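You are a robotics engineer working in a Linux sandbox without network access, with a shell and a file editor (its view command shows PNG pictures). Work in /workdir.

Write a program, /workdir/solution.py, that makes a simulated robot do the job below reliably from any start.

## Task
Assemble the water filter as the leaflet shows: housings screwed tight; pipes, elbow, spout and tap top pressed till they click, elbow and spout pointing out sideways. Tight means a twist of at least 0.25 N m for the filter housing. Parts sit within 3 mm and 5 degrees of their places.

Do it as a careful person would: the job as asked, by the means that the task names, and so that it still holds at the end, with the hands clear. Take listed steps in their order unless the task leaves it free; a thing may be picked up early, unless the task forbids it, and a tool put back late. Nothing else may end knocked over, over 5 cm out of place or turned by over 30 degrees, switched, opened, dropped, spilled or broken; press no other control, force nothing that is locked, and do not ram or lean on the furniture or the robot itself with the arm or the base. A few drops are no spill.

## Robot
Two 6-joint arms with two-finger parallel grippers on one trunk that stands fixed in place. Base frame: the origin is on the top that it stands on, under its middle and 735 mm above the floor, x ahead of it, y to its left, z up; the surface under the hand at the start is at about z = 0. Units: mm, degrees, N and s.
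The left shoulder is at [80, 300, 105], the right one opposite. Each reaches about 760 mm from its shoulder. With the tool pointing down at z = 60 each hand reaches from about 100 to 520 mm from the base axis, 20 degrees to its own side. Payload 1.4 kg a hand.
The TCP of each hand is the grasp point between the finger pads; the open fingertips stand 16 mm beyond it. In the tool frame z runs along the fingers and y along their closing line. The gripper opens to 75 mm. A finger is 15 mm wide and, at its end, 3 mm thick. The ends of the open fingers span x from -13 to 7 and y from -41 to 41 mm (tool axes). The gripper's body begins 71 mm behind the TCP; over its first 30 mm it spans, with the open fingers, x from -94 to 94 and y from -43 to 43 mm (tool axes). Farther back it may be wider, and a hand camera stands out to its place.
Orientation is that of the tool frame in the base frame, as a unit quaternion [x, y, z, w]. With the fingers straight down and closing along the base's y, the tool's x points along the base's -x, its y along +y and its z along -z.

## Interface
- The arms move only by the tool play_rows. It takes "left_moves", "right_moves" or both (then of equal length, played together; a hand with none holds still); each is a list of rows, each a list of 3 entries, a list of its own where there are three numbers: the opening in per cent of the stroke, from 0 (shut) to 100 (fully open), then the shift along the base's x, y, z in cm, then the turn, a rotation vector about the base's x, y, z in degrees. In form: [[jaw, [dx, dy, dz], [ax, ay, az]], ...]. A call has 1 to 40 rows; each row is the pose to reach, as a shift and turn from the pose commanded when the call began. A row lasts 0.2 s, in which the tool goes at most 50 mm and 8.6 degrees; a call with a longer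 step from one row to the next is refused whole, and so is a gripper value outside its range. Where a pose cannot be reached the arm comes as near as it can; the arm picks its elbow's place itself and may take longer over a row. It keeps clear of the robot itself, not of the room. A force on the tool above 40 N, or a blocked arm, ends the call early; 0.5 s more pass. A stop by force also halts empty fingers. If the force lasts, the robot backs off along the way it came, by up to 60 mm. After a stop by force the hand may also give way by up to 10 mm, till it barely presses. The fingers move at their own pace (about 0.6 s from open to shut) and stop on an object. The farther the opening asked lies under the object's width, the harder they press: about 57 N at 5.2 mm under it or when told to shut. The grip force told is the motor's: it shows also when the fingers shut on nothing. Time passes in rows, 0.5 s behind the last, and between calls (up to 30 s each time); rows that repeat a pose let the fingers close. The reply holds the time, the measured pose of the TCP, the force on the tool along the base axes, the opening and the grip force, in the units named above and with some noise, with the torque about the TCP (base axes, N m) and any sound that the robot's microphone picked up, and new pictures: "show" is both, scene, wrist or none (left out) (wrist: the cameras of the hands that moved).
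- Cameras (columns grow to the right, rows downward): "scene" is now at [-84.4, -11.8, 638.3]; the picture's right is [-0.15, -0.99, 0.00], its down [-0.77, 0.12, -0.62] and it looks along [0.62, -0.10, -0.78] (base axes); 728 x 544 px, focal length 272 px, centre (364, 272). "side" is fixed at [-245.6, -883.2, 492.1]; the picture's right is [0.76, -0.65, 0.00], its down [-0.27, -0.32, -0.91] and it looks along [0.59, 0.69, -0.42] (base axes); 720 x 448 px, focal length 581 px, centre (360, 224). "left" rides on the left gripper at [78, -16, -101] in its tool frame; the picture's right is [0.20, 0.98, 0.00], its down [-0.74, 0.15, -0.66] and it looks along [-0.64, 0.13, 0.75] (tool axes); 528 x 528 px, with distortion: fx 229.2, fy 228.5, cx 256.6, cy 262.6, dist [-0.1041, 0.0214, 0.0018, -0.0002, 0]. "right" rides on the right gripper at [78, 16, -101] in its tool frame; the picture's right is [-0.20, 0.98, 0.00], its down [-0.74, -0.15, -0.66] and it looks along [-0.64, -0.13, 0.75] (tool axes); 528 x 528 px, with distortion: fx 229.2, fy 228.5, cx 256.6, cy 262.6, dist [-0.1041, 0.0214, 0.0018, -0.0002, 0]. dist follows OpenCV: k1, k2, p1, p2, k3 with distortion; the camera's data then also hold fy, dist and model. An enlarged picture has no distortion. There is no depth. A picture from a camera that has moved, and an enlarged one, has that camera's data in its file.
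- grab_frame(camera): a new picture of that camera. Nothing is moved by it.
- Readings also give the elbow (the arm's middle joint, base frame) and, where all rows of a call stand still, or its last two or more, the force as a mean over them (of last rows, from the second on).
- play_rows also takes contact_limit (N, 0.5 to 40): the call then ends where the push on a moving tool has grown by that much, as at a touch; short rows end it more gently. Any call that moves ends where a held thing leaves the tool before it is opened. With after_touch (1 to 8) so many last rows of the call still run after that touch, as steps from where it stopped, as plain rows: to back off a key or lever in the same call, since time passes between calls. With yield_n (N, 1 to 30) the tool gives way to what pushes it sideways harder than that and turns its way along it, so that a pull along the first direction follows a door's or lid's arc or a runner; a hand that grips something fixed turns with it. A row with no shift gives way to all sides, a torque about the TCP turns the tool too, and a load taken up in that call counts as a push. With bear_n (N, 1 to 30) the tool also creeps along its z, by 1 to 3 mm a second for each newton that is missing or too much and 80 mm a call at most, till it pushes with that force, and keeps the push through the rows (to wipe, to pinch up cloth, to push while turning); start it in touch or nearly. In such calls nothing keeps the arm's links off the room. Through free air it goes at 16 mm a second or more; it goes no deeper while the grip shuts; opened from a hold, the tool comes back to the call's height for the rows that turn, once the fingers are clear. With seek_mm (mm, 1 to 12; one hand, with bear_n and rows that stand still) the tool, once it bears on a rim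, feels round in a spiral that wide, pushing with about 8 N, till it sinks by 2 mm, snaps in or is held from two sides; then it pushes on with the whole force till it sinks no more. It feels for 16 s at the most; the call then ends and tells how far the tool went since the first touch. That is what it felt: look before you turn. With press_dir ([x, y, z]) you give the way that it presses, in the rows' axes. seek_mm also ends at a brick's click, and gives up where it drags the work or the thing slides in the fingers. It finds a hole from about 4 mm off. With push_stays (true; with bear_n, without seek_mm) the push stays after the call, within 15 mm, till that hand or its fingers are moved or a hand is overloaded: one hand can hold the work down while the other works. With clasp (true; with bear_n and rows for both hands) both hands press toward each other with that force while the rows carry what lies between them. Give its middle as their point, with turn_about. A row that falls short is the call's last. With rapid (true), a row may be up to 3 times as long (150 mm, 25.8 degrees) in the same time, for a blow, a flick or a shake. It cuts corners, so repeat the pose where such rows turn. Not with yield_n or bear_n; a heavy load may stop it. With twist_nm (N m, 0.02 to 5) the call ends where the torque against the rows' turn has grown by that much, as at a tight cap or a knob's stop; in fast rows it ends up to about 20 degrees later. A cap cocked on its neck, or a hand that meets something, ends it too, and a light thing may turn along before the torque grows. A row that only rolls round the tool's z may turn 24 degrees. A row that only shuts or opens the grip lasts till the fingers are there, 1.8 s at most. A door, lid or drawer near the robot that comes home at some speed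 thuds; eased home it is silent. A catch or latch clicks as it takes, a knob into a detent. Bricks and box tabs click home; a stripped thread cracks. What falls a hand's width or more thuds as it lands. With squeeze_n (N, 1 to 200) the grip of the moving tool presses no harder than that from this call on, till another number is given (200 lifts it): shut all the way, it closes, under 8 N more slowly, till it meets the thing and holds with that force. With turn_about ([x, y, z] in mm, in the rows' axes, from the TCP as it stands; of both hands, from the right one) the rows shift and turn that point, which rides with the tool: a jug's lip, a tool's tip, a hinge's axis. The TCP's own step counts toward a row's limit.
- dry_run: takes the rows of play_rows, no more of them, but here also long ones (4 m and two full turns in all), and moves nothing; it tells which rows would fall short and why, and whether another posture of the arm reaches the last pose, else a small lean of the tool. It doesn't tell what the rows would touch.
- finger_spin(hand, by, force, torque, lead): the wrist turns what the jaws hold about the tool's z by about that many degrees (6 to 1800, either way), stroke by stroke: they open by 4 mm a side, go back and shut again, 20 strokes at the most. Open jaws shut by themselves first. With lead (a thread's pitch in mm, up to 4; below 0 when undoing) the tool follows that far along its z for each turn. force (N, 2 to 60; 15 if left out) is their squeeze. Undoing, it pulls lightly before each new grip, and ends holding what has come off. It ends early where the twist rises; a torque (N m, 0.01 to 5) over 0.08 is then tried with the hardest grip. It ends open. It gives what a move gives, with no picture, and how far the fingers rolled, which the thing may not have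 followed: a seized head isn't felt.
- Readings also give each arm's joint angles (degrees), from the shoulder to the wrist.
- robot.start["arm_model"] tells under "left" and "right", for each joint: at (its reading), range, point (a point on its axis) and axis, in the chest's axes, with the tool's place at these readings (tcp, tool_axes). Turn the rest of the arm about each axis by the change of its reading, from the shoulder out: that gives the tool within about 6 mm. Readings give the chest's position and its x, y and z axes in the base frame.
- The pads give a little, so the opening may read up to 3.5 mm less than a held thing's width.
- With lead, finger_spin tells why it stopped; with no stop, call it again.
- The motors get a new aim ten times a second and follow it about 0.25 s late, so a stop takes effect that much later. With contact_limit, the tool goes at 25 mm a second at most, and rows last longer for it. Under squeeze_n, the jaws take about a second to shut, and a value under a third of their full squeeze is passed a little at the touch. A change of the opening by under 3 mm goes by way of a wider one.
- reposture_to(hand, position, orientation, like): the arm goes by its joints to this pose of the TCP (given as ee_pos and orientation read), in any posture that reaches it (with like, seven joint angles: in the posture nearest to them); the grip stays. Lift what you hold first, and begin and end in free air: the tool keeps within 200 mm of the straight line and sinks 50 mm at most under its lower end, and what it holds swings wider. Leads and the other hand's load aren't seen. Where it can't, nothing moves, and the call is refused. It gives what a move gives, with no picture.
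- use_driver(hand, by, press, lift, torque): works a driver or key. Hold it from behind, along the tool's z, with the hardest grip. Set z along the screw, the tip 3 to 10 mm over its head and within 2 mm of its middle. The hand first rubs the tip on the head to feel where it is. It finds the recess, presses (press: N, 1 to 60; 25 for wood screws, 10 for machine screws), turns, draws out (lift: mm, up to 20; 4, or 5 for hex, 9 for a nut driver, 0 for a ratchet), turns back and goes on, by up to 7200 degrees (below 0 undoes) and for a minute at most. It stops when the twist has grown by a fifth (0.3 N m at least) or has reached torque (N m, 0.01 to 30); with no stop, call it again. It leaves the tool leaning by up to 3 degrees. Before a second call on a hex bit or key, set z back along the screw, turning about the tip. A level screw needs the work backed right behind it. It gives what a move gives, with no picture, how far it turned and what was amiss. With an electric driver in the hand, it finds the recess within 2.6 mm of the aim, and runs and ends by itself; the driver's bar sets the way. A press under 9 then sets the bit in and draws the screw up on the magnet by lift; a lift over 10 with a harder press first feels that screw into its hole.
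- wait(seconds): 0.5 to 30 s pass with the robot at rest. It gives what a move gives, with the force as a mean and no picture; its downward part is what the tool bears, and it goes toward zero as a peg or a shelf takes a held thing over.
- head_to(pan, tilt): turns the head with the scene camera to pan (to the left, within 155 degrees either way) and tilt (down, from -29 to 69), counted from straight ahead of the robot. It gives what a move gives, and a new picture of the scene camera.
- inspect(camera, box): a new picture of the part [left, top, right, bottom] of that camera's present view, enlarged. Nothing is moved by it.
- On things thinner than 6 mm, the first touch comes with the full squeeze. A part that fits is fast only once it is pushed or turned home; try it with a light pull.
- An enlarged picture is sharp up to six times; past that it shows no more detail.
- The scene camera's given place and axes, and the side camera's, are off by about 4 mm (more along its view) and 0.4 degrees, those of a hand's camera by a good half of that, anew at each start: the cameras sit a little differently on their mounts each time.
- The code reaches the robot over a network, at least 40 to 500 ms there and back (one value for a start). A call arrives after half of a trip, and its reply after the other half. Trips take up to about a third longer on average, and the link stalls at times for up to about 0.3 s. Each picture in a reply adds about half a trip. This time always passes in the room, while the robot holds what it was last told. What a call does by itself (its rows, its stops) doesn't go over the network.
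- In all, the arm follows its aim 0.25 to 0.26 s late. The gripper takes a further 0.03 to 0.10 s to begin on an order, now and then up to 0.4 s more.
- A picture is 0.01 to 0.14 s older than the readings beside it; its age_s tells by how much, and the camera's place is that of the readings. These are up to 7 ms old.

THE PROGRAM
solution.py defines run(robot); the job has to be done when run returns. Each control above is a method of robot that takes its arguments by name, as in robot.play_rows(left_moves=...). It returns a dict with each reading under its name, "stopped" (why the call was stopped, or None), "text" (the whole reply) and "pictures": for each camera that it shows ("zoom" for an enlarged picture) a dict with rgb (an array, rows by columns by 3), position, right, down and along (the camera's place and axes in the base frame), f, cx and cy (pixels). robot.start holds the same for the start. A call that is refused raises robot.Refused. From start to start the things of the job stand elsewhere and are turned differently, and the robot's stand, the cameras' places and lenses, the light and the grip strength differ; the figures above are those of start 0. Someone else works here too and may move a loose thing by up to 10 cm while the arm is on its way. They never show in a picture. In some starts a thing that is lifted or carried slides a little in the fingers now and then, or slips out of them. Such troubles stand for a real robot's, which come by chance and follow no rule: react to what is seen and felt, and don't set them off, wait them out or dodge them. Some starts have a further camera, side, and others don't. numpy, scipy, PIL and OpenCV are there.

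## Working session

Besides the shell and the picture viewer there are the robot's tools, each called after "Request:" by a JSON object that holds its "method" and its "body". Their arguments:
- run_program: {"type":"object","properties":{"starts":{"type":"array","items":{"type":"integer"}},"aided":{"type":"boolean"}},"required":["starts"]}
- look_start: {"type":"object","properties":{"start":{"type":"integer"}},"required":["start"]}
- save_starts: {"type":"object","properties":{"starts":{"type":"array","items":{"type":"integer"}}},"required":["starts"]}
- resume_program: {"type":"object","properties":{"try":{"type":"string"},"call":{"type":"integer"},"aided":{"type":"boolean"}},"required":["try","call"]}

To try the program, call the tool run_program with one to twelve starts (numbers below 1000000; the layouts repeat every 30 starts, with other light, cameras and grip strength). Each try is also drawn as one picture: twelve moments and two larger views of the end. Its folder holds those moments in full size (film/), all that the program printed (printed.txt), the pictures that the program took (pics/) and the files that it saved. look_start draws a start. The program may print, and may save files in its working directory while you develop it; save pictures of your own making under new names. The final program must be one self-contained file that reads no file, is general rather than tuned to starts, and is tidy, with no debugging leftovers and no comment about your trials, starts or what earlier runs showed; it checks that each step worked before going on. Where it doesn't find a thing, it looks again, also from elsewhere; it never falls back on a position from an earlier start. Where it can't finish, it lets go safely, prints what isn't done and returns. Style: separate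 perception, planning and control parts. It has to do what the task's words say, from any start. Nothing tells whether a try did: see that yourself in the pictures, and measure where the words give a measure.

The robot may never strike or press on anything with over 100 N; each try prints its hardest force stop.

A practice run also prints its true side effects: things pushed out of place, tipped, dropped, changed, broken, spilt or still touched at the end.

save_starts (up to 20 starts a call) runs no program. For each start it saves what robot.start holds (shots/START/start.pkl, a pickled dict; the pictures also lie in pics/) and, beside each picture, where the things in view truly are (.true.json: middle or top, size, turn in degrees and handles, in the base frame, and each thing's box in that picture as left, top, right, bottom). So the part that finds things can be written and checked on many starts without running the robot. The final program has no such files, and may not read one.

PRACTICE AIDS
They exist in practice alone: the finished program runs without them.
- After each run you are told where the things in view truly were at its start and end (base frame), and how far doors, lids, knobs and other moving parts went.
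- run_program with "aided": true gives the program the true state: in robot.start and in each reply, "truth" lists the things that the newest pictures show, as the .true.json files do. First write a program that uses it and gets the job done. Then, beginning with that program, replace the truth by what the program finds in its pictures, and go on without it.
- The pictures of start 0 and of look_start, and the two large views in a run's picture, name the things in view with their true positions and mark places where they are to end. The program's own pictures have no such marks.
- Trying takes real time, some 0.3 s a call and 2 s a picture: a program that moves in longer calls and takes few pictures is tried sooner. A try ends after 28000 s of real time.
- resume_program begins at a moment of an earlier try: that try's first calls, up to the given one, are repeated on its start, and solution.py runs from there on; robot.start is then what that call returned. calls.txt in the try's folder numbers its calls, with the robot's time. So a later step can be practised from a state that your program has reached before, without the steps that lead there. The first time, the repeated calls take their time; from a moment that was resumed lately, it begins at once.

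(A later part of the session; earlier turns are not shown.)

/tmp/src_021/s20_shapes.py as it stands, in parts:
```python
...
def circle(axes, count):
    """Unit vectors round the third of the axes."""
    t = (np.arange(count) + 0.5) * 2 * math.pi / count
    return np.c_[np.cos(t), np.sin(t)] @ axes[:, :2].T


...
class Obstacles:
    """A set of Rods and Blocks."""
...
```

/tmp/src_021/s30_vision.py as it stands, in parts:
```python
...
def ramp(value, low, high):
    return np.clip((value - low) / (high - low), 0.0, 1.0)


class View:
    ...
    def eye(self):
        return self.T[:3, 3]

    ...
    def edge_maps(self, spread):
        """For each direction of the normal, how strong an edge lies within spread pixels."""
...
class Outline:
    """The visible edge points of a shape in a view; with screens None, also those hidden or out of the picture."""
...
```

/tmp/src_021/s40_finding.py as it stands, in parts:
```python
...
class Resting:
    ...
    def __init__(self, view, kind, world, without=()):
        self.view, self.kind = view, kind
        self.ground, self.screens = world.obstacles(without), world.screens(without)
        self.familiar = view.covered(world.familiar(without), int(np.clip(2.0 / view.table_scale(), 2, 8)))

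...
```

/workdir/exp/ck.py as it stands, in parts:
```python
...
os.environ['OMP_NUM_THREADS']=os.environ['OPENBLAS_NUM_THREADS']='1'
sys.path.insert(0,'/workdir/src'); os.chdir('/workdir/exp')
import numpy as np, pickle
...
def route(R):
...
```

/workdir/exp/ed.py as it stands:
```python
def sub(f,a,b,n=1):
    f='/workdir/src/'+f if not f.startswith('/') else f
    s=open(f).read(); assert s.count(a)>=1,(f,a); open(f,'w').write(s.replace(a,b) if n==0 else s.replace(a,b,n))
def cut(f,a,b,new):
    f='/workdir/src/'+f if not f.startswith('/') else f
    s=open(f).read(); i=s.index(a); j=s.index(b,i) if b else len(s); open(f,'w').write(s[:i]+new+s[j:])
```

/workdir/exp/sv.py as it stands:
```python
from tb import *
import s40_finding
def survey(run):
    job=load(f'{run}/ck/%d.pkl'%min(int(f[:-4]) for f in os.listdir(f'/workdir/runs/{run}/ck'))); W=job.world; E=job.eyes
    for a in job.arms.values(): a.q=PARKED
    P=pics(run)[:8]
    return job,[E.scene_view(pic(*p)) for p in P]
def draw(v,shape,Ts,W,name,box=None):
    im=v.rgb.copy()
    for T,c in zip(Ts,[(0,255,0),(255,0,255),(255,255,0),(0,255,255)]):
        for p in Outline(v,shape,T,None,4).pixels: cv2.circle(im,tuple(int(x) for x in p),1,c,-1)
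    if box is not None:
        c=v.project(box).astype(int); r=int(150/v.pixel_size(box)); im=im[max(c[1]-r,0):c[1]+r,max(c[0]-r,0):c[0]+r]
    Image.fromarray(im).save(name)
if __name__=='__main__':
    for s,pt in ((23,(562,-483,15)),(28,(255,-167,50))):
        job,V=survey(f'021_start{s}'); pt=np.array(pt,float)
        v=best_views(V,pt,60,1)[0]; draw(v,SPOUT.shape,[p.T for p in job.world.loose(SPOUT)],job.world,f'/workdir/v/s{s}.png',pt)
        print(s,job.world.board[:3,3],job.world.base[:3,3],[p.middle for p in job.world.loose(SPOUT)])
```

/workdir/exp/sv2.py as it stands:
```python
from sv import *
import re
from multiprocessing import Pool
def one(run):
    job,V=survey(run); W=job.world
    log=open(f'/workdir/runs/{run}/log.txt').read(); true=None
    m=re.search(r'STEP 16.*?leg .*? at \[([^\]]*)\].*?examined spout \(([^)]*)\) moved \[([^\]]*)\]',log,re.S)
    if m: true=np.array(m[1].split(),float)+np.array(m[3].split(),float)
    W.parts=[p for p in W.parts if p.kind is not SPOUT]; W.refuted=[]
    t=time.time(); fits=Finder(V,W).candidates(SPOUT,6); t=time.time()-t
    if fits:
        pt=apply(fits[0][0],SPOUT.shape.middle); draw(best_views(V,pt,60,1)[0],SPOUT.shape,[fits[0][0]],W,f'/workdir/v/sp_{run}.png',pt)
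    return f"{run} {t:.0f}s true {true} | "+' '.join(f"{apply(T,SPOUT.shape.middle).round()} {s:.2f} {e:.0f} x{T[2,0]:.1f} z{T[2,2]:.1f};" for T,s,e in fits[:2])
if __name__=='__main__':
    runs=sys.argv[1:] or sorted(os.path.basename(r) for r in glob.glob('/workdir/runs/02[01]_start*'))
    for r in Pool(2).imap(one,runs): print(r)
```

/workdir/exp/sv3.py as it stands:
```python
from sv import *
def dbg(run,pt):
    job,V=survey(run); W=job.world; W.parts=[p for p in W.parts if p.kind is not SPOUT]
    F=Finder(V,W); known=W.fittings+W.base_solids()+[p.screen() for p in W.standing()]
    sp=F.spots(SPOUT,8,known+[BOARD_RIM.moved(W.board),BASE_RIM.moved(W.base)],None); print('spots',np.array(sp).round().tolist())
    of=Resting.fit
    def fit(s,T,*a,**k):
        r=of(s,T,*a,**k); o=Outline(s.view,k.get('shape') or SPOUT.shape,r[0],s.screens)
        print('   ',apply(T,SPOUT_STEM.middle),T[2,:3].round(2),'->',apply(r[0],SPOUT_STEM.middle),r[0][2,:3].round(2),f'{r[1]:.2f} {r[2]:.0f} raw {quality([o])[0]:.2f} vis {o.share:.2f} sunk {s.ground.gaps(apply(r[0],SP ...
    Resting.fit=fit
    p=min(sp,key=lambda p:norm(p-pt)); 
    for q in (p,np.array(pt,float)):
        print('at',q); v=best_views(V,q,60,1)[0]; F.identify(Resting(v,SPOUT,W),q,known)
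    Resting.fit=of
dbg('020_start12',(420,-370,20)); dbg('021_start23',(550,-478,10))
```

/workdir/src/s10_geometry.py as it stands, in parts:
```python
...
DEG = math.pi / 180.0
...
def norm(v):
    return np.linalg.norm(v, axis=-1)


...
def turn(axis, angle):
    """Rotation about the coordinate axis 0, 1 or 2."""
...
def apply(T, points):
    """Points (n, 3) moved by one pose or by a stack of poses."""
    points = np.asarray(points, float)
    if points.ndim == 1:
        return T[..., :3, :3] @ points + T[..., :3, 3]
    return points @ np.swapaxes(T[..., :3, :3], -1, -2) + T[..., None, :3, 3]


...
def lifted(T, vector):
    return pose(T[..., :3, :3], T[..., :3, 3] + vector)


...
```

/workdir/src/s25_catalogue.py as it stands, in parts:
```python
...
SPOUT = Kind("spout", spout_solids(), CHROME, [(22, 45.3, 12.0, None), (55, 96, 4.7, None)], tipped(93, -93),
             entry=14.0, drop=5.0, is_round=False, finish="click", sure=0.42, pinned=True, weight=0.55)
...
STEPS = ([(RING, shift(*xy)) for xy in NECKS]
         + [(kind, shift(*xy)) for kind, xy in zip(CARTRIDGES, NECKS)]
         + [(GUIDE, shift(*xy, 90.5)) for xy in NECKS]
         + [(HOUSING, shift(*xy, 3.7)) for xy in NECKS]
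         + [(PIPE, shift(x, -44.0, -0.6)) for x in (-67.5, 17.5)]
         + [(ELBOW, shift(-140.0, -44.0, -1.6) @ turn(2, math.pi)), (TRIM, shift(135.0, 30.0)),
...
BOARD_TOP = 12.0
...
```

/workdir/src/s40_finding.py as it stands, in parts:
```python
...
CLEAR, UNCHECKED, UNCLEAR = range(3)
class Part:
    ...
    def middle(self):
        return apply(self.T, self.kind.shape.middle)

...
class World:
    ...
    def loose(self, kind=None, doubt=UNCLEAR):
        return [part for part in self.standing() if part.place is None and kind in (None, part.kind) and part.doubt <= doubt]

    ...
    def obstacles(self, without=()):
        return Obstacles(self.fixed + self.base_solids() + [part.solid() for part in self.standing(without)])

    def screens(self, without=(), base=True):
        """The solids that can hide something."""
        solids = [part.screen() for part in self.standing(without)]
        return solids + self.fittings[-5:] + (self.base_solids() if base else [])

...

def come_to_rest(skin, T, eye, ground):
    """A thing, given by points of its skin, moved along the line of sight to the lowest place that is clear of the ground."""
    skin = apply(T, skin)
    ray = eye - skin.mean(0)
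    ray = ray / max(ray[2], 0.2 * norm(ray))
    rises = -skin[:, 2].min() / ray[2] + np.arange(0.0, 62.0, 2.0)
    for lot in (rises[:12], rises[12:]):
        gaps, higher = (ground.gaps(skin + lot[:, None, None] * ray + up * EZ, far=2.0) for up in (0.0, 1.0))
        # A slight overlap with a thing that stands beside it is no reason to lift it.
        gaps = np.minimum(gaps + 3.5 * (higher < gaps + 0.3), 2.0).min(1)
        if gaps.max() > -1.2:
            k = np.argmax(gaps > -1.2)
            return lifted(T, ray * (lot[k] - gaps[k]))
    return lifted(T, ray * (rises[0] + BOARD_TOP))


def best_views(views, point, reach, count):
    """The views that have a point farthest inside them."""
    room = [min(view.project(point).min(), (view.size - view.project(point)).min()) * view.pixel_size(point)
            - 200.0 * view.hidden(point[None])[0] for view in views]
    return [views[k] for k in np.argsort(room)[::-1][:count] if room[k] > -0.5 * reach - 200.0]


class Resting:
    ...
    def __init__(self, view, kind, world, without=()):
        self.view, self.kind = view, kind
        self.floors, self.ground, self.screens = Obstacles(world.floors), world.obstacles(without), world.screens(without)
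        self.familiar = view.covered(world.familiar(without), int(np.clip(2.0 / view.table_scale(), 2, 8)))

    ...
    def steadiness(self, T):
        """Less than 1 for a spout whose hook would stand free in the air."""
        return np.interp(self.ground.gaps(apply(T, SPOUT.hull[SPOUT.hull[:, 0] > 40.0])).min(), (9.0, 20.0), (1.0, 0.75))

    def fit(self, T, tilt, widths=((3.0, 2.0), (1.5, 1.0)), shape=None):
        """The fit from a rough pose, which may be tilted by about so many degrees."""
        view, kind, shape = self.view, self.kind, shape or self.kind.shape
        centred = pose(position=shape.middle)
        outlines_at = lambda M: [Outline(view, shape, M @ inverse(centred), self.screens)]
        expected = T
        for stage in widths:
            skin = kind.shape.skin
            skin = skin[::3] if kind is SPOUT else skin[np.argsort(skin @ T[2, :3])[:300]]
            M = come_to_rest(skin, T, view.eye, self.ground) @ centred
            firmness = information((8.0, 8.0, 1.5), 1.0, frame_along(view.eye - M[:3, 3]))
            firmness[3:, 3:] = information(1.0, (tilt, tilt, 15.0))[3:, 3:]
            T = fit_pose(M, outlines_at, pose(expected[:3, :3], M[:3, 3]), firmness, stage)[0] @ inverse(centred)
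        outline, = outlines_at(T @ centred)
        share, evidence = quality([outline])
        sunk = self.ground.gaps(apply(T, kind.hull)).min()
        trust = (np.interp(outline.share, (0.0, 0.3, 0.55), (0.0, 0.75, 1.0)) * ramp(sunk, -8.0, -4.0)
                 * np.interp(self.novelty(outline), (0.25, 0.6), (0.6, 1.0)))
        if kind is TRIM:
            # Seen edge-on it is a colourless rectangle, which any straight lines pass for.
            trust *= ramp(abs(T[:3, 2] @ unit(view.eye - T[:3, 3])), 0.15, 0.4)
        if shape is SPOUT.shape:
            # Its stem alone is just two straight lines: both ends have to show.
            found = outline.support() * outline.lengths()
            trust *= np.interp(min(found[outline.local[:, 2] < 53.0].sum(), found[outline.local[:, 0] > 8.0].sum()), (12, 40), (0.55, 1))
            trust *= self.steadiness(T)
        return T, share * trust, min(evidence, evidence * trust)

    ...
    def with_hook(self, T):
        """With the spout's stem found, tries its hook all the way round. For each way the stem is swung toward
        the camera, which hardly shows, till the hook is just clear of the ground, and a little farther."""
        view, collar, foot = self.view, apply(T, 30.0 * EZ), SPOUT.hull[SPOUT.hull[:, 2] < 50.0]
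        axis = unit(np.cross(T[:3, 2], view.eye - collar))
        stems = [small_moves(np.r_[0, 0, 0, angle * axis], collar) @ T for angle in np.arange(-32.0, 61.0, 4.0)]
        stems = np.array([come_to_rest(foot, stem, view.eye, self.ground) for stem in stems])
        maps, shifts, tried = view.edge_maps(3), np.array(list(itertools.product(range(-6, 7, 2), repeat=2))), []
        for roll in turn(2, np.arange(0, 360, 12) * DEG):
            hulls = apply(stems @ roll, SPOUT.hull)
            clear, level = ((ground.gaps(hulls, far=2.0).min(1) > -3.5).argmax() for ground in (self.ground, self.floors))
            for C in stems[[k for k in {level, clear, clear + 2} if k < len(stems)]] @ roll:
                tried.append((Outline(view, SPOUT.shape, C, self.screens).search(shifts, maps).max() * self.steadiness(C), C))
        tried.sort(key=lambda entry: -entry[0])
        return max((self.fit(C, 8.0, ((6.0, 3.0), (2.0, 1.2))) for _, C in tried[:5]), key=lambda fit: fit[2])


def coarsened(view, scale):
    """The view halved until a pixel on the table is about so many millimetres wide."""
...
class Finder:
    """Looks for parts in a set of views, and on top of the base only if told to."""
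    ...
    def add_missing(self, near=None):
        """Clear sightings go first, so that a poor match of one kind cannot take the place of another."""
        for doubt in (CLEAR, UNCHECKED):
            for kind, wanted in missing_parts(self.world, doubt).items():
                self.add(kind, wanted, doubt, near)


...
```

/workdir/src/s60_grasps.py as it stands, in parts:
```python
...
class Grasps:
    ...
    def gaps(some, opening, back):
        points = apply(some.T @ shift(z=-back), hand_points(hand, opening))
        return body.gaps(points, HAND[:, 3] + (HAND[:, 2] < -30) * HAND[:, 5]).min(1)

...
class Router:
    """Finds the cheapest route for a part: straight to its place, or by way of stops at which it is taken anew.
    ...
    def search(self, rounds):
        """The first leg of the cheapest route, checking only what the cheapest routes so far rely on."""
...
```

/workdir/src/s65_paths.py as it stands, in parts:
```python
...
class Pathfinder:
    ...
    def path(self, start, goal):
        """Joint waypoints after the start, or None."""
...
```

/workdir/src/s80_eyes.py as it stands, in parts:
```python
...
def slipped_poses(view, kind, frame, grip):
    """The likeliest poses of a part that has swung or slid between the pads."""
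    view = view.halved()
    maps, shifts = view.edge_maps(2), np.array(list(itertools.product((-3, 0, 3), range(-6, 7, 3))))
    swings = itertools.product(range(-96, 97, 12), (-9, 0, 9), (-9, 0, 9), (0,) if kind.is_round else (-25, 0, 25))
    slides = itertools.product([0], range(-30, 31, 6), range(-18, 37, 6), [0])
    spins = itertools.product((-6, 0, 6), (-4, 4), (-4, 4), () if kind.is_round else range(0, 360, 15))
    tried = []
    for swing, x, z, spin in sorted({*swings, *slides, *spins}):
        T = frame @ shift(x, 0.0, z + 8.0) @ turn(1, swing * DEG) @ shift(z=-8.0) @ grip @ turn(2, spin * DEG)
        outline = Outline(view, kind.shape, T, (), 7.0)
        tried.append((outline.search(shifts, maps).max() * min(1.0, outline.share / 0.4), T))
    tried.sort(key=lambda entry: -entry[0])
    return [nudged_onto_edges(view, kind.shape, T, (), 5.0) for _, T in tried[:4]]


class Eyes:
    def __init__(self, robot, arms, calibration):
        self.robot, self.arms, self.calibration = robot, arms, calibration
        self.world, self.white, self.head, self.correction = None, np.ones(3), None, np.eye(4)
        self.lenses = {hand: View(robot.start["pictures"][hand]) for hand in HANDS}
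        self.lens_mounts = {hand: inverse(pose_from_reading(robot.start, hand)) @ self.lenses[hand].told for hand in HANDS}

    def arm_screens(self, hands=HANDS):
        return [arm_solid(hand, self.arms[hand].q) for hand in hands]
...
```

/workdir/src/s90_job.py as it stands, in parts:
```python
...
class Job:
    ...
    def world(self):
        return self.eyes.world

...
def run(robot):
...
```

View /workdir/v/m.png

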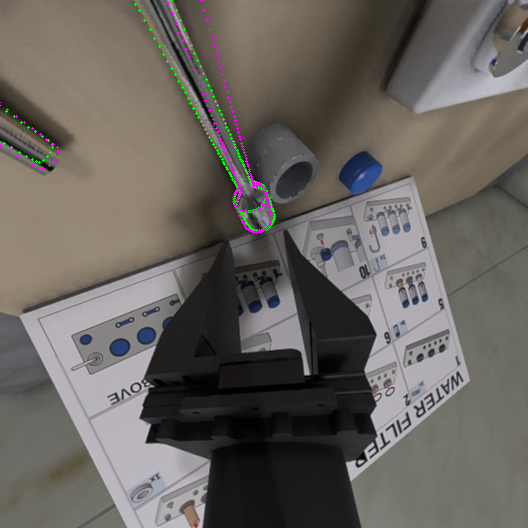

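```bash
cd /workdir; python3 - <<'E'
import sys; sys.path.insert(0,'/workdir/exp')
from ed import *
f='s40_finding.py'
sub(f,'''            skin = kind.shape.skin
            skin = skin[::3] if kind is SPOUT else skin[np.argsort(skin @ T[2, :3])[:300]]
''','''            skin = shape.skin[::3] if kind is SPOUT else shape.skin[np.argsort(shape.skin @ T[2, :3])[:300]]
''')
sub(f,"sunk = self.ground.gaps(apply(T, kind.hull)).min()","sunk = self.ground.gaps(apply(T, shape.skin[::3] if kind is SPOUT else kind.hull)).min()")
E
cd exp; python3 sv2.py
```

```text
020_start0 3s true [536.6 -57.4  20.6] | [535. -57.  22.] 0.58 126 x0.0 z-0.1; [535. -57.  22.] 0.58 125 x0.0 z-0.1;
020_start1 3s true [ 386.8 -171.2   27.6] | [ 390. -171.   28.] 0.54 112 x-0.0 z0.1;
020_start10 3s true [508.6 129.   21.4] | [510. 127.  21.] 0.63 118 x-0.0 z-0.1; [480. 114.  28.] 0.36 42 x-0.4 z0.2;
020_start11 3s true [ 393.3 -317.4   22.8] | [ 394. -317.   22.] 0.45 73 x-0.0 z-0.1;
020_start12 3s true [ 386.9 -388.6   22.8] | 
020_start13 4s true [ 467.3 -262.    20.3] | [ 467. -264.   21.] 0.54 110 x-0.0 z-0.1; [ 472. -230.   33.] 0.31 16 x-0.8 z0.3;
020_start16 3s true [500.9 125.7  21.8] | [501. 127.  21.] 0.48 85 x-0.0 z-0.1;
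020_start17 4s true [ 297.3 -253.7   20.3] | [ 300. -254.   21.] 0.50 97 x0.0 z-0.1;
020_start18 3s true [228.8   2.   15.2] | [224.   1.  19.] 0.58 127 x-0.5 z0.1;
020_start19 4s true [ 483.4 -187.9   21.8] | [ 484. -186.   21.] 0.49 102 x0.0 z-0.1; [ 476. -184.   22.] 0.42 63 x0.0 z-0.1;
020_start3 4s true [ 387.4 -653.6   14.4] | [ 385. -652.   17.] 0.55 132 x-0.1 z-0.1; [ 375. -649.   24.] 0.38 45 x0.1 z-0.2;
020_start7 4s true [ 407.5 -187.    29.2] | [ 406. -186.   30.] 0.48 90 x0.3 z-0.1;
021_start20 4s true [ 411.6 -350.1   30.4] | [ 437. -401.   21.] 0.47 92 x-0.0 z-0.1;
021_start21 5s true [ 436.4 -532.6   20.5] | [ 437. -533.   22.] 0.53 115 x0.0 z-0.1;
021_start22 3s true [146.5 -62.5  10.6] | [ 355. -500.   16.] 0.63 172 x0.1 z0.0;
021_start23 4s true None | 
021_start24 4s true [ 412.3 -331.1   19. ] | [ 412. -328.   18.] 0.58 149 x0.0 z-0.0;
021_start25 3s true [ 148.8 -513.4   10.1] | [ 149. -514.    9.] 0.47 63 x0.0 z-0.1;
021_start26 4s true [166.9 -77.3  14.2] | [170. -78.   9.] 0.70 179 x-0.0 z-0.1;
021_start27 4s true [ 396.  -237.2   20. ] | [ 396. -236.   21.] 0.59 131 x0.0 z-0.1; [ 377. -225.   29.] 0.33 43 x-0.6 z0.2;
021_start28 3s true [ 249.7 -152.1   49.4] | [ 265. -173.   57.] 0.44 74 x-0.8 z0.6;
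021_start29 5s true [ 380.9 -357.6   37.7] | [ 382. -356.   37.] 0.46 86 x0.5 z-0.1;
021_start41 4s true [ 392.8 -316.9   24.6] | [ 391. -315.   22.] 0.40 47 x-0.0 z-0.1; [ 391. -315.   22.] 0.39 46 x-0.0 z-0.1;
021_start47 3s true [ 300.7 -247.9   22.6] | [ 302. -247.   21.] 0.50 98 x-0.0 z-0.1;
```

```bash
cd /workdir/exp; python3 sv3.py | cut -c1-170 | grep -v "^spots"
```

```text
at [ 409.4 -368.7   22.8]
    [ 417.  -371.6   22.8] [ 0.   1.  -0.1] -> [ 419.5 -371.9   24.8] [0. 1. 0.] 0.31 4 raw 0.31 vis 1.00 sunk -0.4 nov 0.89
    [ 409.4 -368.7   22.8] [ 0.   1.  -0.1] -> [ 409.  -366.9   23.5] [ 0.   1.  -0.1] 0.25 -13 raw 0.25 vis 0.96 sunk -1.2 nov 0.79
    [ 418.1 -369.9   46.9] [-0.9  0.1  0.4] -> [ 421.2 -370.5   46.6] [-0.8  0.1  0.6] 0.00 -9 raw 0.27 vis 1.00 sunk -3.5 nov 0.83
    [ 417.7 -369.8   43.6] [-0.8  0.5  0.4] -> [ 400.9 -361.    54.9] [-0.9  0.4  0.2] 0.25 19 raw 0.38 vis 1.00 sunk -4.3 nov 0.86
    [ 418.1 -369.9   46.9] [-0.9  0.3  0.4] -> [ 406.9 -364.7   52.2] [-0.9  0.3  0.3] 0.29 12 raw 0.34 vis 1.00 sunk -2.3 nov 0.86
    [ 419.2 -371.7   25.2] [-0.2  1.   0. ] -> [ 414.7 -368.9   30. ] [-0.2  1.   0. ] 0.31 7 raw 0.31 vis 1.00 sunk 3.5 nov 0.90
    [ 418.8 -371.6   22.8] [ 0.   1.  -0.1] -> [ 417.2 -371.2   26. ] [-0.1  1.  -0. ] 0.29 -4 raw 0.29 vis 1.00 sunk 0.5 nov 0.91
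at [ 420. -370.   20.]
    [ 418.9 -371.3   22.8] [ 0.   1.  -0.1] -> [ 420.2 -370.8   25.6] [0. 1. 0.] 0.36 16 raw 0.36 vis 1.00 sunk -0.6 nov 0.92
    [ 420.3 -373.1   22.8] [ 0.   1.  -0.1] -> [ 423.4 -373.2   23. ] [-0.   1.  -0.1] 0.23 -20 raw 0.23 vis 0.94 sunk -1.2 nov 0.96
    [ 419.1 -368.4   47.8] [-0.9  0.1  0.4] -> [ 408.3 -363.1   54.3] [-0.9  0.2  0.3] 0.22 -15 raw 0.25 vis 1.00 sunk -1.0 nov 0.86
    [ 419.6 -370.6   23.3] [ 0.  1. -0.] -> [ 417.2 -369.3   26.8] [-0.2  1.  -0. ] 0.28 -8 raw 0.28 vis 1.00 sunk 0.5 nov 0.89
    [ 418.9 -369.7   30.1] [-0.4  0.9  0.1] -> [ 418.5 -369.9   30.6] [-0.3  0.9  0.1] 0.32 10 raw 0.32 vis 1.00 sunk 1.7 nov 0.92
    [ 419.1 -368.4   47.8] [-0.8  0.3  0.4] -> [ 405.4 -363.7   53.4] [-0.9  0.3  0.3] 0.25 16 raw 0.37 vis 1.00 sunk -4.7 nov 0.88
    [ 418.8 -370.2   21.5] [ 0.2  1.  -0.1] -> [ 416.9 -372.3   22.4] [ 0.1  1.  -0.1] 0.26 -21 raw 0.26 vis 0.95 sunk -1.1 nov 0.95
at [ 539.4 -466.    10.8]
    [ 545.5 -460.5   10.8] [ 0.   1.  -0.1] -> [ 538.2 -452.7   19.8] [ 0.  1. -0.] 0.38 26 raw 0.42 vis 0.75 sunk -8.5 nov 0.88
    [ 543.5 -462.8   10.8] [ 0.   1.  -0.1] -> [ 543.1 -462.2   12.2] [ 0.  1. -0.] 0.30 1 raw 0.30 vis 0.84 sunk -6.0 nov 0.61
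    [ 546.2 -457.4   12.9] [1.  0.1 0. ] -> [ 535.7 -450.3   22.9] [ 1.   0.1 -0. ] 0.00 0 raw 0.44 vis 0.49 sunk -18.9 nov 0.87
    [ 546.2 -457.4   12.9] [0.2 1.  0. ] -> [ 535.3 -450.1   22.9] [ 0.2  1.  -0. ] 0.00 0 raw 0.43 vis 0.49 sunk -25.8 nov 0.88
    [ 546.2 -457.4   12.9] [0. 1. 0.] -> [ 535.  -449.9   23.2] [ 0.  1. -0.] 0.00 0 raw 0.43 vis 0.48 sunk -12.7 nov 0.88
    [ 546.2 -457.4   12.9] [ 1.  -0.1  0. ] -> [ 536.3 -450.9   22. ] [ 1.  -0.1 -0. ] 0.00 0 raw 0.42 vis 0.48 sunk -12.6 nov 0.89
    [ 546.3 -459.1   11.2] [ 0.4  0.9 -0. ] -> [ 536.1 -450.2   22.8] [ 0.4  0.9 -0. ] 0.00 0 raw 0.42 vis 0.50 sunk -36.7 nov 0.88
at [ 550. -478.   10.]
    [ 545.  -468.6   10.8] [ 0.   1.  -0.1] -> [ 548.1 -462.6   12.3] [0. 1. 0.] 0.56 65 raw 0.56 vis 0.78 sunk -5.9 nov 0.97
    [ 545.  -471.6   10.8] [ 0.   1.  -0.1] -> [ 549.8 -466.6   12. ] [0. 1. 0.] 0.27 -7 raw 0.27 vis 0.82 sunk -8.0 nov 0.98
    [ 547.7 -462.3   12.8] [0.2 1.  0. ] -> [ 535.2 -452.3   26.1] [0.2 1.  0. ] 0.00 0 raw 0.56 vis 0.51 sunk -31.1 nov 0.95
    [ 547.7 -462.3   12.8] [0. 1. 0.] -> [ 535.  -452.4   26.1] [0. 1. 0.] 0.00 0 raw 0.56 vis 0.51 sunk -19.8 nov 0.95
    [ 547.7 -462.3   12.8] [1.  0.1 0. ] -> [ 534.8 -451.9   26.6] [1.  0.1 0. ] 0.00 0 raw 0.55 vis 0.51 sunk -11.9 nov 0.93
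    [ 547.7 -462.3   12.8] [0.9 0.3 0. ] -> [ 536.4 -453.1   25. ] [0.9 0.3 0. ] 0.00 0 raw 0.56 vis 0.52 sunk -18.9 nov 0.95
    [ 545.3 -457.5   18.6] [-0.2  1.   0.1] -> [ 535.1 -451.7   26.8] [-0.2  1.   0. ] 0.00 0 raw 0.56 vis 0.50 sunk -16.4 nov 0.94
```

```bash
cd /workdir; python3 - <<'E'
import sys; sys.path.insert(0,'/workdir/exp')
from ed import *
f='s40_finding.py'
cut(f,"def come_to_rest(","def best_views",'''def clearance(ground, points):
    """The least gap between points and the ground, given that the picture may put them a little aside."""
    aside = 5.0 * np.r_[np.zeros((1, 3)), circle(np.eye(3), 4) @ turn(2, 45 * DEG)[:3, :3]]
    return ground.gaps(points + aside[:, None], far=2.0).min(1).max()


def come_to_rest(skin, T, eye, ground):
    """A thing, given by points of its skin, moved along the line of sight to the lowest place that is clear of the ground."""
    skin = apply(T, skin)
    ray = eye - skin.mean(0)
    ray = ray / max(ray[2], 0.2 * norm(ray))
    levels = (np.array([0.0, BOARD_TOP]) - skin[:, 2].min()) / ray[2]
    rise, rises = levels[1], levels[0] + np.arange(0.0, 62.0, 2.0)
    for lot in (rises[:12], rises[12:]):
        gaps = ground.gaps(skin + lot[:, None, None] * ray, far=2.0).min(1)
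        if gaps.max() > -1.2:
            k = np.argmax(gaps > -1.2)
            rise = lot[k] - gaps[k]
            break
    lower = (level for level in levels if level < rise - 3.0 and clearance(ground, skin + level * ray) > -1.5)
    return lifted(T, ray * next(lower, rise))


''')
sub(f,"sunk = self.ground.gaps(apply(T, shape.skin[::3] if kind is SPOUT else kind.hull)).min()","sunk = clearance(self.ground, apply(T, shape.skin[::3] if kind is SPOUT else kind.hull))")
sub(f,"ramp(sunk, -8.0, -4.0)","ramp(sunk, -7.0, -3.0)")
E
cd exp; python3 sv3.py | cut -c1-170 | tail -16;  python3 sv2.py | cut -c1-130
```

```text
at [ 539.4 -466.    10.8]
    [ 545.5 -460.5   10.8] [ 0.   1.  -0.1] -> [ 546.3 -459.    11.4] [ 0.  1. -0.] 0.42 28 raw 0.42 vis 0.75 sunk -8.0 nov 0.90
    [ 543.5 -462.8   10.8] [ 0.   1.  -0.1] -> [ 543.1 -462.2   12.2] [ 0.  1. -0.] 0.30 1 raw 0.30 vis 0.84 sunk -6.0 nov 0.61
    [ 545.8 -460.3   10. ] [ 1.  -0.1 -0.1] -> [ 535.5 -450.5   22.7] [ 1.  -0.1 -0. ] 0.04 3 raw 0.44 vis 0.49 sunk -11.4 nov 0.87
    [ 546.1 -457.2   13.3] [0. 1. 0.] -> [ 534.8 -449.8   23.3] [ 0.  1. -0.] 0.00 0 raw 0.43 vis 0.49 sunk -12.7 nov 0.88
    [ 546.1 -457.2   13.3] [ 1.  -0.1  0. ] -> [ 536.2 -450.8   22.1] [ 1.  -0.1 -0. ] 0.00 0 raw 0.42 vis 0.48 sunk -12.8 nov 0.88
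    [ 545.8 -460.3   10. ] [ 1.   0.1 -0.1] -> [ 534.6 -450.1   23.2] [ 1.   0.1 -0. ] 0.00 0 raw 0.42 vis 0.50 sunk -17.6 nov 0.88
    [ 546.3 -459.    11.3] [ 0.2  1.  -0. ] -> [ 535.4 -450.5   22.7] [ 0.2  1.  -0. ] 0.00 0 raw 0.41 vis 0.50 sunk -25.4 nov 0.89
at [ 550. -478.   10.]
    [ 545.  -468.6   10.8] [ 0.   1.  -0.1] -> [ 548.1 -462.6   12.3] [0. 1. 0.] 0.56 65 raw 0.56 vis 0.78 sunk -5.9 nov 0.97
    [ 545.  -471.6   10.8] [ 0.   1.  -0.1] -> [ 549.8 -466.6   12. ] [0. 1. 0.] 0.27 -7 raw 0.27 vis 0.82 sunk -8.0 nov 0.98
    [ 547.7 -462.3   12.8] [0.2 1.  0. ] -> [ 535.2 -452.3   26.1] [0.2 1.  0. ] 0.00 0 raw 0.56 vis 0.51 sunk -31.1 nov 0.95
    [ 547.7 -462.3   12.8] [0. 1. 0.] -> [ 535.  -452.4   26.1] [0. 1. 0.] 0.00 0 raw 0.56 vis 0.51 sunk -19.8 nov 0.95
    [ 547.7 -462.3   12.8] [1.  0.1 0. ] -> [ 546.9 -461.3   14. ] [1.  0.1 0. ] 0.41 47 raw 0.56 vis 0.51 sunk -2.7 nov 0.95
    [ 547.7 -462.3   12.8] [0.9 0.3 0. ] -> [ 536.4 -453.1   25. ] [0.9 0.3 0. ] 0.00 0 raw 0.56 vis 0.52 sunk -18.9 nov 0.95
    [ 545.3 -457.5   18.6] [-0.2  1.   0.1] -> [ 535.1 -451.7   26.8] [-0.2  1.   0. ] 0.00 0 raw 0.56 vis 0.50 sunk -16.4 nov 0.94
020_start0 4s true [536.6 -57.4  20.6] | [535. -57.  22.] 0.58 126 x0.0 z-0.1; [535. -57.  22.] 0.58 125 x0.0 z-0.1;
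020_start1 4s true [ 386.8 -171.2   27.6] | [ 390. -171.   28.] 0.54 112 x-0.0 z0.1;
020_start10 3s true [508.6 129.   21.4] | [510. 127.  21.] 0.63 118 x-0.0 z-0.1; [480. 114.  28.] 0.36 41 x-0.4 z0.2;
020_start11 3s true [ 393.3 -317.4   22.8] | [ 394. -317.   22.] 0.45 73 x-0.0 z-0.1;
020_start12 3s true [ 386.9 -388.6   22.8] | 
020_start13 4s true [ 467.3 -262.    20.3] | [ 467. -264.   21.] 0.54 110 x-0.0 z-0.1;
020_start16 4s true [500.9 125.7  21.8] | [501. 127.  21.] 0.48 85 x-0.0 z-0.1; [695. 433.  36.] 0.29 23 x-0.6 z0.1;
020_start17 4s true [ 297.3 -253.7   20.3] | [ 300. -254.   21.] 0.50 97 x0.0 z-0.1; [ 260. -265.   28.] 0.29 22 x-0.8 z0.5;
020_start18 3s true [228.8   2.   15.2] | [224.   1.  19.] 0.58 127 x-0.5 z0.1;
020_start19 4s true [ 483.4 -187.9   21.8] | [ 484. -186.   21.] 0.49 102 x0.0 z-0.1; [ 476. -184.   22.] 0.42 63 x0.0 z-0.1;
020_start3 4s true [ 387.4 -653.6   14.4] | [ 385. -652.   17.] 0.55 132 x-0.1 z-0.1; [ 375. -649.   24.] 0.38 44 x0.0 z-0.2;
020_start7 4s true [ 407.5 -187.    29.2] | [ 406. -186.   30.] 0.48 90 x0.3 z-0.1;
021_start20 4s true [ 411.6 -350.1   30.4] | [ 437. -400.   22.] 0.47 92 x-0.0 z-0.1;
021_start21 4s true [ 436.4 -532.6   20.5] | [ 437. -533.   22.] 0.53 115 x0.0 z-0.1;
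021_start22 3s true [146.5 -62.5  10.6] | [ 355. -500.   16.] 0.63 172 x0.1 z0.0;
021_start23 3s true None | [706. 388.  33.] 0.31 29 x-0.6 z0.1;
021_start24 4s true [ 412.3 -331.1   19. ] | [ 412. -328.   18.] 0.58 149 x0.0 z-0.0;
021_start25 3s true [ 148.8 -513.4   10.1] | [ 149. -514.    9.] 0.47 63 x0.0 z-0.1;
021_start26 3s true [166.9 -77.3  14.2] | [170. -78.   9.] 0.70 179 x-0.0 z-0.1;
021_start27 4s true [ 396.  -237.2   20. ] | [ 396. -236.   21.] 0.59 131 x0.0 z-0.1; [ 376. -225.   30.] 0.33 43 x-0.6 z0.2;
021_start28 3s true [ 249.7 -152.1   49.4] | [ 270. -175.   51.] 0.54 122 x-0.7 z0.7;
021_start29 4s true [ 380.9 -357.6   37.7] | [ 382. -356.   37.] 0.46 87 x0.5 z-0.1;
021_start41 4s true [ 392.8 -316.9   24.6] | [ 391. -315.   22.] 0.40 47 x-0.0 z-0.1; [ 391. -315.   22.] 0.39 46 x-0.0 z-0.1;
021_start47 3s true [ 300.7 -247.9   22.6] | [ 302. -247.   21.] 0.50 98 x-0.0 z-0.1;
```

```bash
cd /workdir; python3 - <<'E'
import sys; sys.path.insert(0,'/workdir/exp')
from ed import *
f='s40_finding.py'
cut(f,"            hulls = apply(stems @ roll, SPOUT.hull)\n","        tried.sort(key=lambda entry: -entry[0])\n        return max((self.fit(C",'''            gaps = self.ground.gaps(apply(stems @ roll, SPOUT.hull), far=2.0).min(1)
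            clear, nearly = (gaps > -3.5).argmax(), (gaps > -10.0).argmax()
            for C in stems[[k for k in {nearly, clear, clear + 2} if k < len(stems) and gaps[k] > -10.0]] @ roll:
                outline = Outline(view, SPOUT.shape, C, self.screens)
                tried.append((outline.search(shifts, maps).max() * self.steadiness(C) * (0.7 + 0.3 * outline.share), C))
''')
sub(f,"for _, C in tried[:5]), key=lambda fit: fit[2])\n\n\ndef coarsened","for _, C in tried[:5]), key=lambda fit: fit[2],\n                   default=(T, 0.0, 0.0))\n\n\ndef coarsened")
sub(f,"        self.floors, self.ground, self.screens = Obstacles(world.floors), world.obstacles(without), world.screens(without)\n","        self.ground, self.screens = world.obstacles(without), world.screens(without)\n")
E
cd exp; python3 sv3.py | cut -c1-170 | tail -16;  python3 sv2.py | cut -c1-130 | grep "start12\|start2[0389]\|start41"; python3 cl.py | tail -1
```

```text
    [ 543.5 -462.8   10.8] [ 0.   1.  -0.1] -> [ 543.1 -462.2   12.2] [ 0.  1. -0.] 0.30 1 raw 0.30 vis 0.84 sunk -6.0 nov 0.61
    [ 545.8 -460.3   10. ] [ 1.  -0.1 -0.1] -> [ 535.5 -450.5   22.7] [ 1.  -0.1 -0. ] 0.04 3 raw 0.44 vis 0.49 sunk -11.4 nov 0.87
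    [ 546.1 -457.2   13.3] [ 1.  -0.1  0. ] -> [ 536.2 -450.8   22.1] [ 1.  -0.1 -0. ] 0.00 0 raw 0.42 vis 0.48 sunk -12.8 nov 0.88
    [ 545.8 -460.3   10. ] [ 0.  -1.  -0.1] -> [ 544.7 -458.2   12.1] [-0.1 -1.  -0.1] 0.45 50 raw 0.45 vis 0.66 sunk -4.9 nov 0.93
    [ 546.3 -459.    11.3] [ 0.  1. -0.] -> [ 534.8 -449.7   23.7] [ 0.  1. -0.] 0.00 0 raw 0.43 vis 0.49 sunk -13.4 nov 0.89
    [ 544.3 -463.2    7.3] [ 0.9  0.3 -0.2] -> [ 534.2 -449.8   23.3] [ 0.9  0.3 -0.1] 0.00 0 raw 0.42 vis 0.51 sunk -26.2 nov 0.89
    [ 544.7 -458.1   10.5] [ 0.  -1.  -0.1] -> [ 534.4 -447.8   22.6] [ 0.  -1.  -0.1] 0.00 0 raw 0.43 vis 0.62 sunk -5.8 nov 0.86
at [ 550. -478.   10.]
    [ 545.  -468.6   10.8] [ 0.   1.  -0.1] -> [ 548.1 -462.6   12.3] [0. 1. 0.] 0.56 65 raw 0.56 vis 0.78 sunk -5.9 nov 0.97
    [ 545.  -471.6   10.8] [ 0.   1.  -0.1] -> [ 549.8 -466.6   12. ] [0. 1. 0.] 0.27 -7 raw 0.27 vis 0.82 sunk -8.0 nov 0.98
    [ 547.7 -462.3   12.8] [0.9 0.3 0. ] -> [ 536.4 -453.1   25. ] [0.9 0.3 0. ] 0.00 0 raw 0.56 vis 0.52 sunk -18.9 nov 0.95
    [ 547.7 -462.3   12.8] [1.  0.1 0. ] -> [ 546.9 -461.3   14. ] [1.  0.1 0. ] 0.41 47 raw 0.56 vis 0.51 sunk -2.7 nov 0.95
    [ 546.7 -465.1    9.7] [ 0.2  1.  -0.1] -> [ 537.6 -454.3   23.4] [0.2 1.  0. ] 0.00 0 raw 0.55 vis 0.52 sunk -28.2 nov 0.97
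    [ 547.7 -462.3   12.8] [-0.2 -1.   0. ] -> [ 545.2 -459.1   16.8] [-0.2 -1.   0. ] 0.56 90 raw 0.56 vis 0.69 sunk 1.0 nov 0.96
    [ 546.6 -459.9   15.7] [-0.2  1.   0.1] -> [ 535.3 -452.1   26.3] [-0.2  1.   0. ] 0.00 0 raw 0.56 vis 0.50 sunk -15.4 nov 0.95
    [ 545.4 -458.2   11.9] [-0.  -1.  -0.1] -> [ 545.3 -458.8   10.6] [-0.  -1.  -0.1] 0.41 37 raw 0.41 vis 0.66 sunk -5.4 nov 0.91
020_start12 3s true [ 386.9 -388.6   22.8] | 
021_start20 5s true [ 411.6 -350.1   30.4] | [ 437. -400.   22.] 0.47 92 x-0.0 z-0.1;
021_start23 4s true None | [ 567. -482.   10.] 0.45 50 x-0.1 z-0.0;
021_start28 4s true [ 249.7 -152.1   49.4] | [ 272. -176.   48.] 0.54 123 x-0.7 z0.7;
021_start29 5s true [ 380.9 -357.6   37.7] | [ 382. -356.   37.] 0.46 87 x0.5 z-0.1;
021_start41 4s true [ 392.8 -316.9   24.6] | [ 442. -306.   22.] 0.39 50 x-0.0 z-0.0; [ 442. -306.   22.] 0.39 50 x-0.0 z-0.0;
0.8000911613102406
```

```bash
cd /workdir; python3 - <<'E'
import sys; sys.path.insert(0,'/workdir/exp')
from ed import *
f='s40_finding.py'
cut(f,'''        maps, shifts, tried = view.edge_maps(3), np.array(list(itertools.product(range(-6, 7, 2), repeat=2))), []
        for roll in turn''',"\n\ndef coarsened",'''        tried = []
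        for rolls in turn(2, np.arange(0, 360, 10) * DEG).reshape(-1, 3, 4, 4):
            poses = []
            for roll in rolls:
                gaps = self.ground.gaps(apply(stems @ roll, SPOUT.hull), far=2.0).min(1)
                clear, nearly = (gaps > -3.5).argmax(), (gaps > -10.0).argmax()
                poses += [stems[k] @ roll for k in {nearly, clear, clear + 2} if k < len(stems) and gaps[k] > -10.0]
            tried += sorted(((self.hook_score(C), C) for C in poses), key=lambda entry: -entry[0])[:2]
        tried.sort(key=lambda entry: -entry[0])
        fits = [self.fit(C, 8.0, ((6.0, 3.0), (2.0, 1.2))) for _, C in tried[:10]]
        return max(fits, key=lambda fit: fit[2], default=(T, 0.0, 0.0))

    def hook_score(self, T):
        outline = Outline(self.view, SPOUT.shape, T, self.screens)
        shifts = np.array(list(itertools.product(range(-6, 7, 2), repeat=2)))
        return outline.search(shifts, self.view.edge_maps(3)).max() * self.steadiness(T) * (0.7 + 0.3 * outline.share)
''')
E
cd exp;  python3 sv2.py | cut -c1-130; python3 cl.py | tail -1; cd ..;  python3 mont.py v/m.png 4 380 v/sp_021_start41.png v/sp_021_start23.png
```

```text
020_start0 5s true [536.6 -57.4  20.6] | [535. -57.  22.] 0.59 129 x0.0 z-0.1; [535. -57.  22.] 0.58 125 x0.0 z-0.1;
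020_start1 5s true [ 386.8 -171.2   27.6] | [ 390. -171.   28.] 0.54 112 x-0.0 z0.1;
020_start10 4s true [508.6 129.   21.4] | [510. 127.  21.] 0.63 118 x-0.0 z-0.1; [477. 113.  30.] 0.34 38 x-0.4 z0.2;
020_start11 4s true [ 393.3 -317.4   22.8] | [ 394. -317.   22.] 0.45 73 x-0.0 z-0.1;
020_start12 3s true [ 386.9 -388.6   22.8] | 
020_start13 5s true [ 467.3 -262.    20.3] | [ 467. -264.   21.] 0.54 110 x-0.0 z-0.1;
020_start16 4s true [500.9 125.7  21.8] | [501. 127.  21.] 0.47 83 x-0.0 z-0.1; [701. 444.  66.] 0.31 20 x0.9 z0.1;
020_start17 5s true [ 297.3 -253.7   20.3] | [ 299. -252.   21.] 0.45 76 x-0.0 z-0.1;
020_start18 4s true [228.8   2.   15.2] | [225.   0.  18.] 0.57 125 x-0.3 z0.0;
020_start19 5s true [ 483.4 -187.9   21.8] | [ 484. -186.   21.] 0.49 102 x0.0 z-0.1; [ 476. -184.   22.] 0.42 60 x0.0 z-0.1;
020_start3 5s true [ 387.4 -653.6   14.4] | [ 385. -652.   17.] 0.55 132 x-0.1 z-0.1; [ 357. -632.   22.] 0.37 35 x-0.6 z0.1;
020_start7 5s true [ 407.5 -187.    29.2] | [ 406. -186.   31.] 0.47 87 x0.3 z-0.1;
021_start20 5s true [ 411.6 -350.1   30.4] | [ 437. -400.   22.] 0.47 92 x-0.0 z-0.1; [ 366. -345.   73.] 0.29 22 x-0.6 z0.5;
021_start21 6s true [ 436.4 -532.6   20.5] | [ 437. -533.   22.] 0.53 113 x0.0 z-0.1;
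021_start22 3s true [146.5 -62.5  10.6] | [ 355. -500.   16.] 0.63 172 x0.1 z0.0;
021_start23 4s true None | [ 567. -482.   11.] 0.56 90 x-0.2 z0.0;
021_start24 5s true [ 412.3 -331.1   19. ] | [ 412. -328.   18.] 0.58 149 x0.0 z-0.0;
021_start25 4s true [ 148.8 -513.4   10.1] | [ 149. -514.    9.] 0.46 65 x0.0 z-0.1;
021_start26 4s true [166.9 -77.3  14.2] | [170. -78.   9.] 0.70 179 x-0.0 z-0.1;
021_start27 6s true [ 396.  -237.2   20. ] | [ 396. -236.   21.] 0.58 128 x0.0 z-0.1; [ 383. -220.   37.] 0.34 40 x-0.9 z0.3;
021_start28 4s true [ 249.7 -152.1   49.4] | [ 272. -176.   48.] 0.54 124 x-0.7 z0.7;
021_start29 5s true [ 380.9 -357.6   37.7] | [ 381. -355.   37.] 0.45 85 x0.5 z-0.1;
021_start41 5s true [ 392.8 -316.9   24.6] | [ 391. -315.   22.] 0.41 53 x-0.0 z-0.1; [ 442. -306.   22.] 0.39 50 x-0.0 z-0.0;
021_start47 3s true [ 300.7 -247.9   22.6] | [ 302. -245.   21.] 0.49 94 x-0.0 z-0.1;
1.3689299405394846
```

View /workdir/v/m.png

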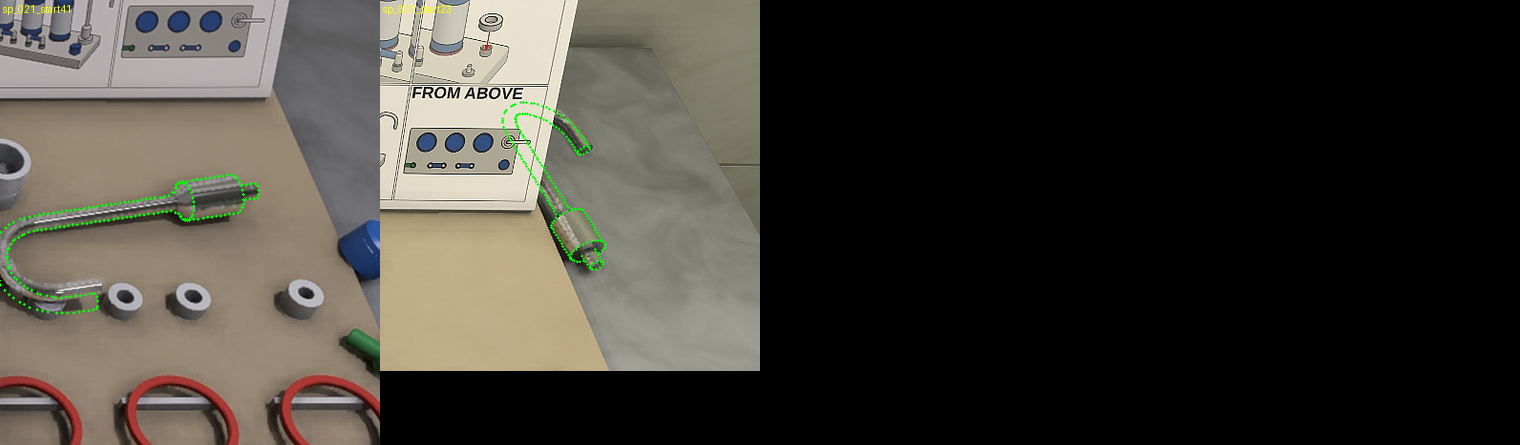

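```bash
cd /workdir/exp; cat > sv4.py <<'E'
from sv import *
from multiprocessing import Pool
def one(run):
    job,V=survey(run); W=job.world; old=[p for p in W.loose() if p.doubt!=UNCHECKED]; W.parts=[]; W.refuted=[]
    Finder(V,W).add_missing()
    near=lambda p,L:any(q.kind is p.kind and norm(q.middle-p.middle)<12 for q in L)
    d=lambda L:[f"{p.kind.name[:4]}{p.middle.round().astype(int).tolist()}{getattr(p,'share',0):.2f}".replace(' ','') for p in L]
    out=f"{run} lost {d(p for p in old if not near(p,W.parts))} new {d(p for p in W.parts if not near(p,old))}"
    if run[-2:] in('23','28'):
        sp=W.loose(SPOUT)[0]; J2=at(run,16); W2=J2.world; W2.parts=[p for p in W2.parts if p.kind is not SPOUT]+[sp]
        for sl in (0,2): out+='\n'+route(Router(W2,J2.arms,sp,W2.base@STEPS[16][1],slack=sl))
    return out
if __name__=='__main__':
    for r in Pool(2).imap(one,sorted(os.path.basename(r) for r in glob.glob('/workdir/runs/021_start*'))): print(r)
E
python3 sv4.py | cut -c1-220
```

```text
021_start20 lost [] new []
021_start21 lost [] new []
021_start22 lost [] new []
021_start23 lost ['spou[136,594,32]0.50'] new ['spou[567,-482,11]0.56']
18.4
  right w24 gc3.2 z[0.  1.  0.3]: tilt22 c2.4 at[ 475. -470.   14.] up[-0.2 -1.   0. ] > tilt12 c1.1 at[ 355. -504.   14.] up[ 0.  -1.  -0.1]
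  right w9 gc2.1 z[ 0.   0.9 -0.5]: tilt33 c0.8 at[ 355. -504.   14.] up[ 0.  -1.  -0.1] > tilt60 c2.0 at[ 386. -134.   45.] up[ 0. -0.  1.]S
16.0
  right w24 gc3.2 z[0.  1.  0.3]: tilt22 c1.2 at[ 475. -470.   14.] up[-0.2 -1.   0. ] > tilt12 c0.6 at[ 355. -504.   14.] up[ 0.  -1.  -0.1]
  right w9 gc2.1 z[ 0.   0.9 -0.5]: tilt33 c0.1 at[ 355. -504.   14.] up[ 0.  -1.  -0.1] > tilt60 c2.0 at[ 386. -134.   45.] up[ 0. -0.  1.]S
021_start24 lost [] new []
021_start25 lost ['spou[151,-521,31]0.56'] new ['spou[149,-514,9]0.46']
021_start26 lost [] new []
021_start27 lost [] new []
021_start28 lost ['trim[370,-508,15]0.52', 'spou[511,536,35]0.47'] new ['spou[272,-176,48]0.54']
6.2
  right w9 gc2.1 z[ 0.4  0.8 -0.5]: tilt47 c0.0 at[ 192. -182.    1.] up[-0.7 -0.   0.7] > tilt60 c4.1 at[ 379. -186.   47.] up[ 0. -0.  1.]S
4.8
  right w9 gc2.1 z[ 0.4  0.8 -0.5]: tilt47 c0.0 at[ 192. -182.    1.] up[-0.7 -0.   0.7] > tilt60 c2.7 at[ 379. -186.   47.] up[ 0. -0.  1.]S
021_start29 lost ['hous[118,9,26]0.29'] new []
021_start41 lost ['top[216,417,23]0.38'] new []
021_start47 lost [] new []
```

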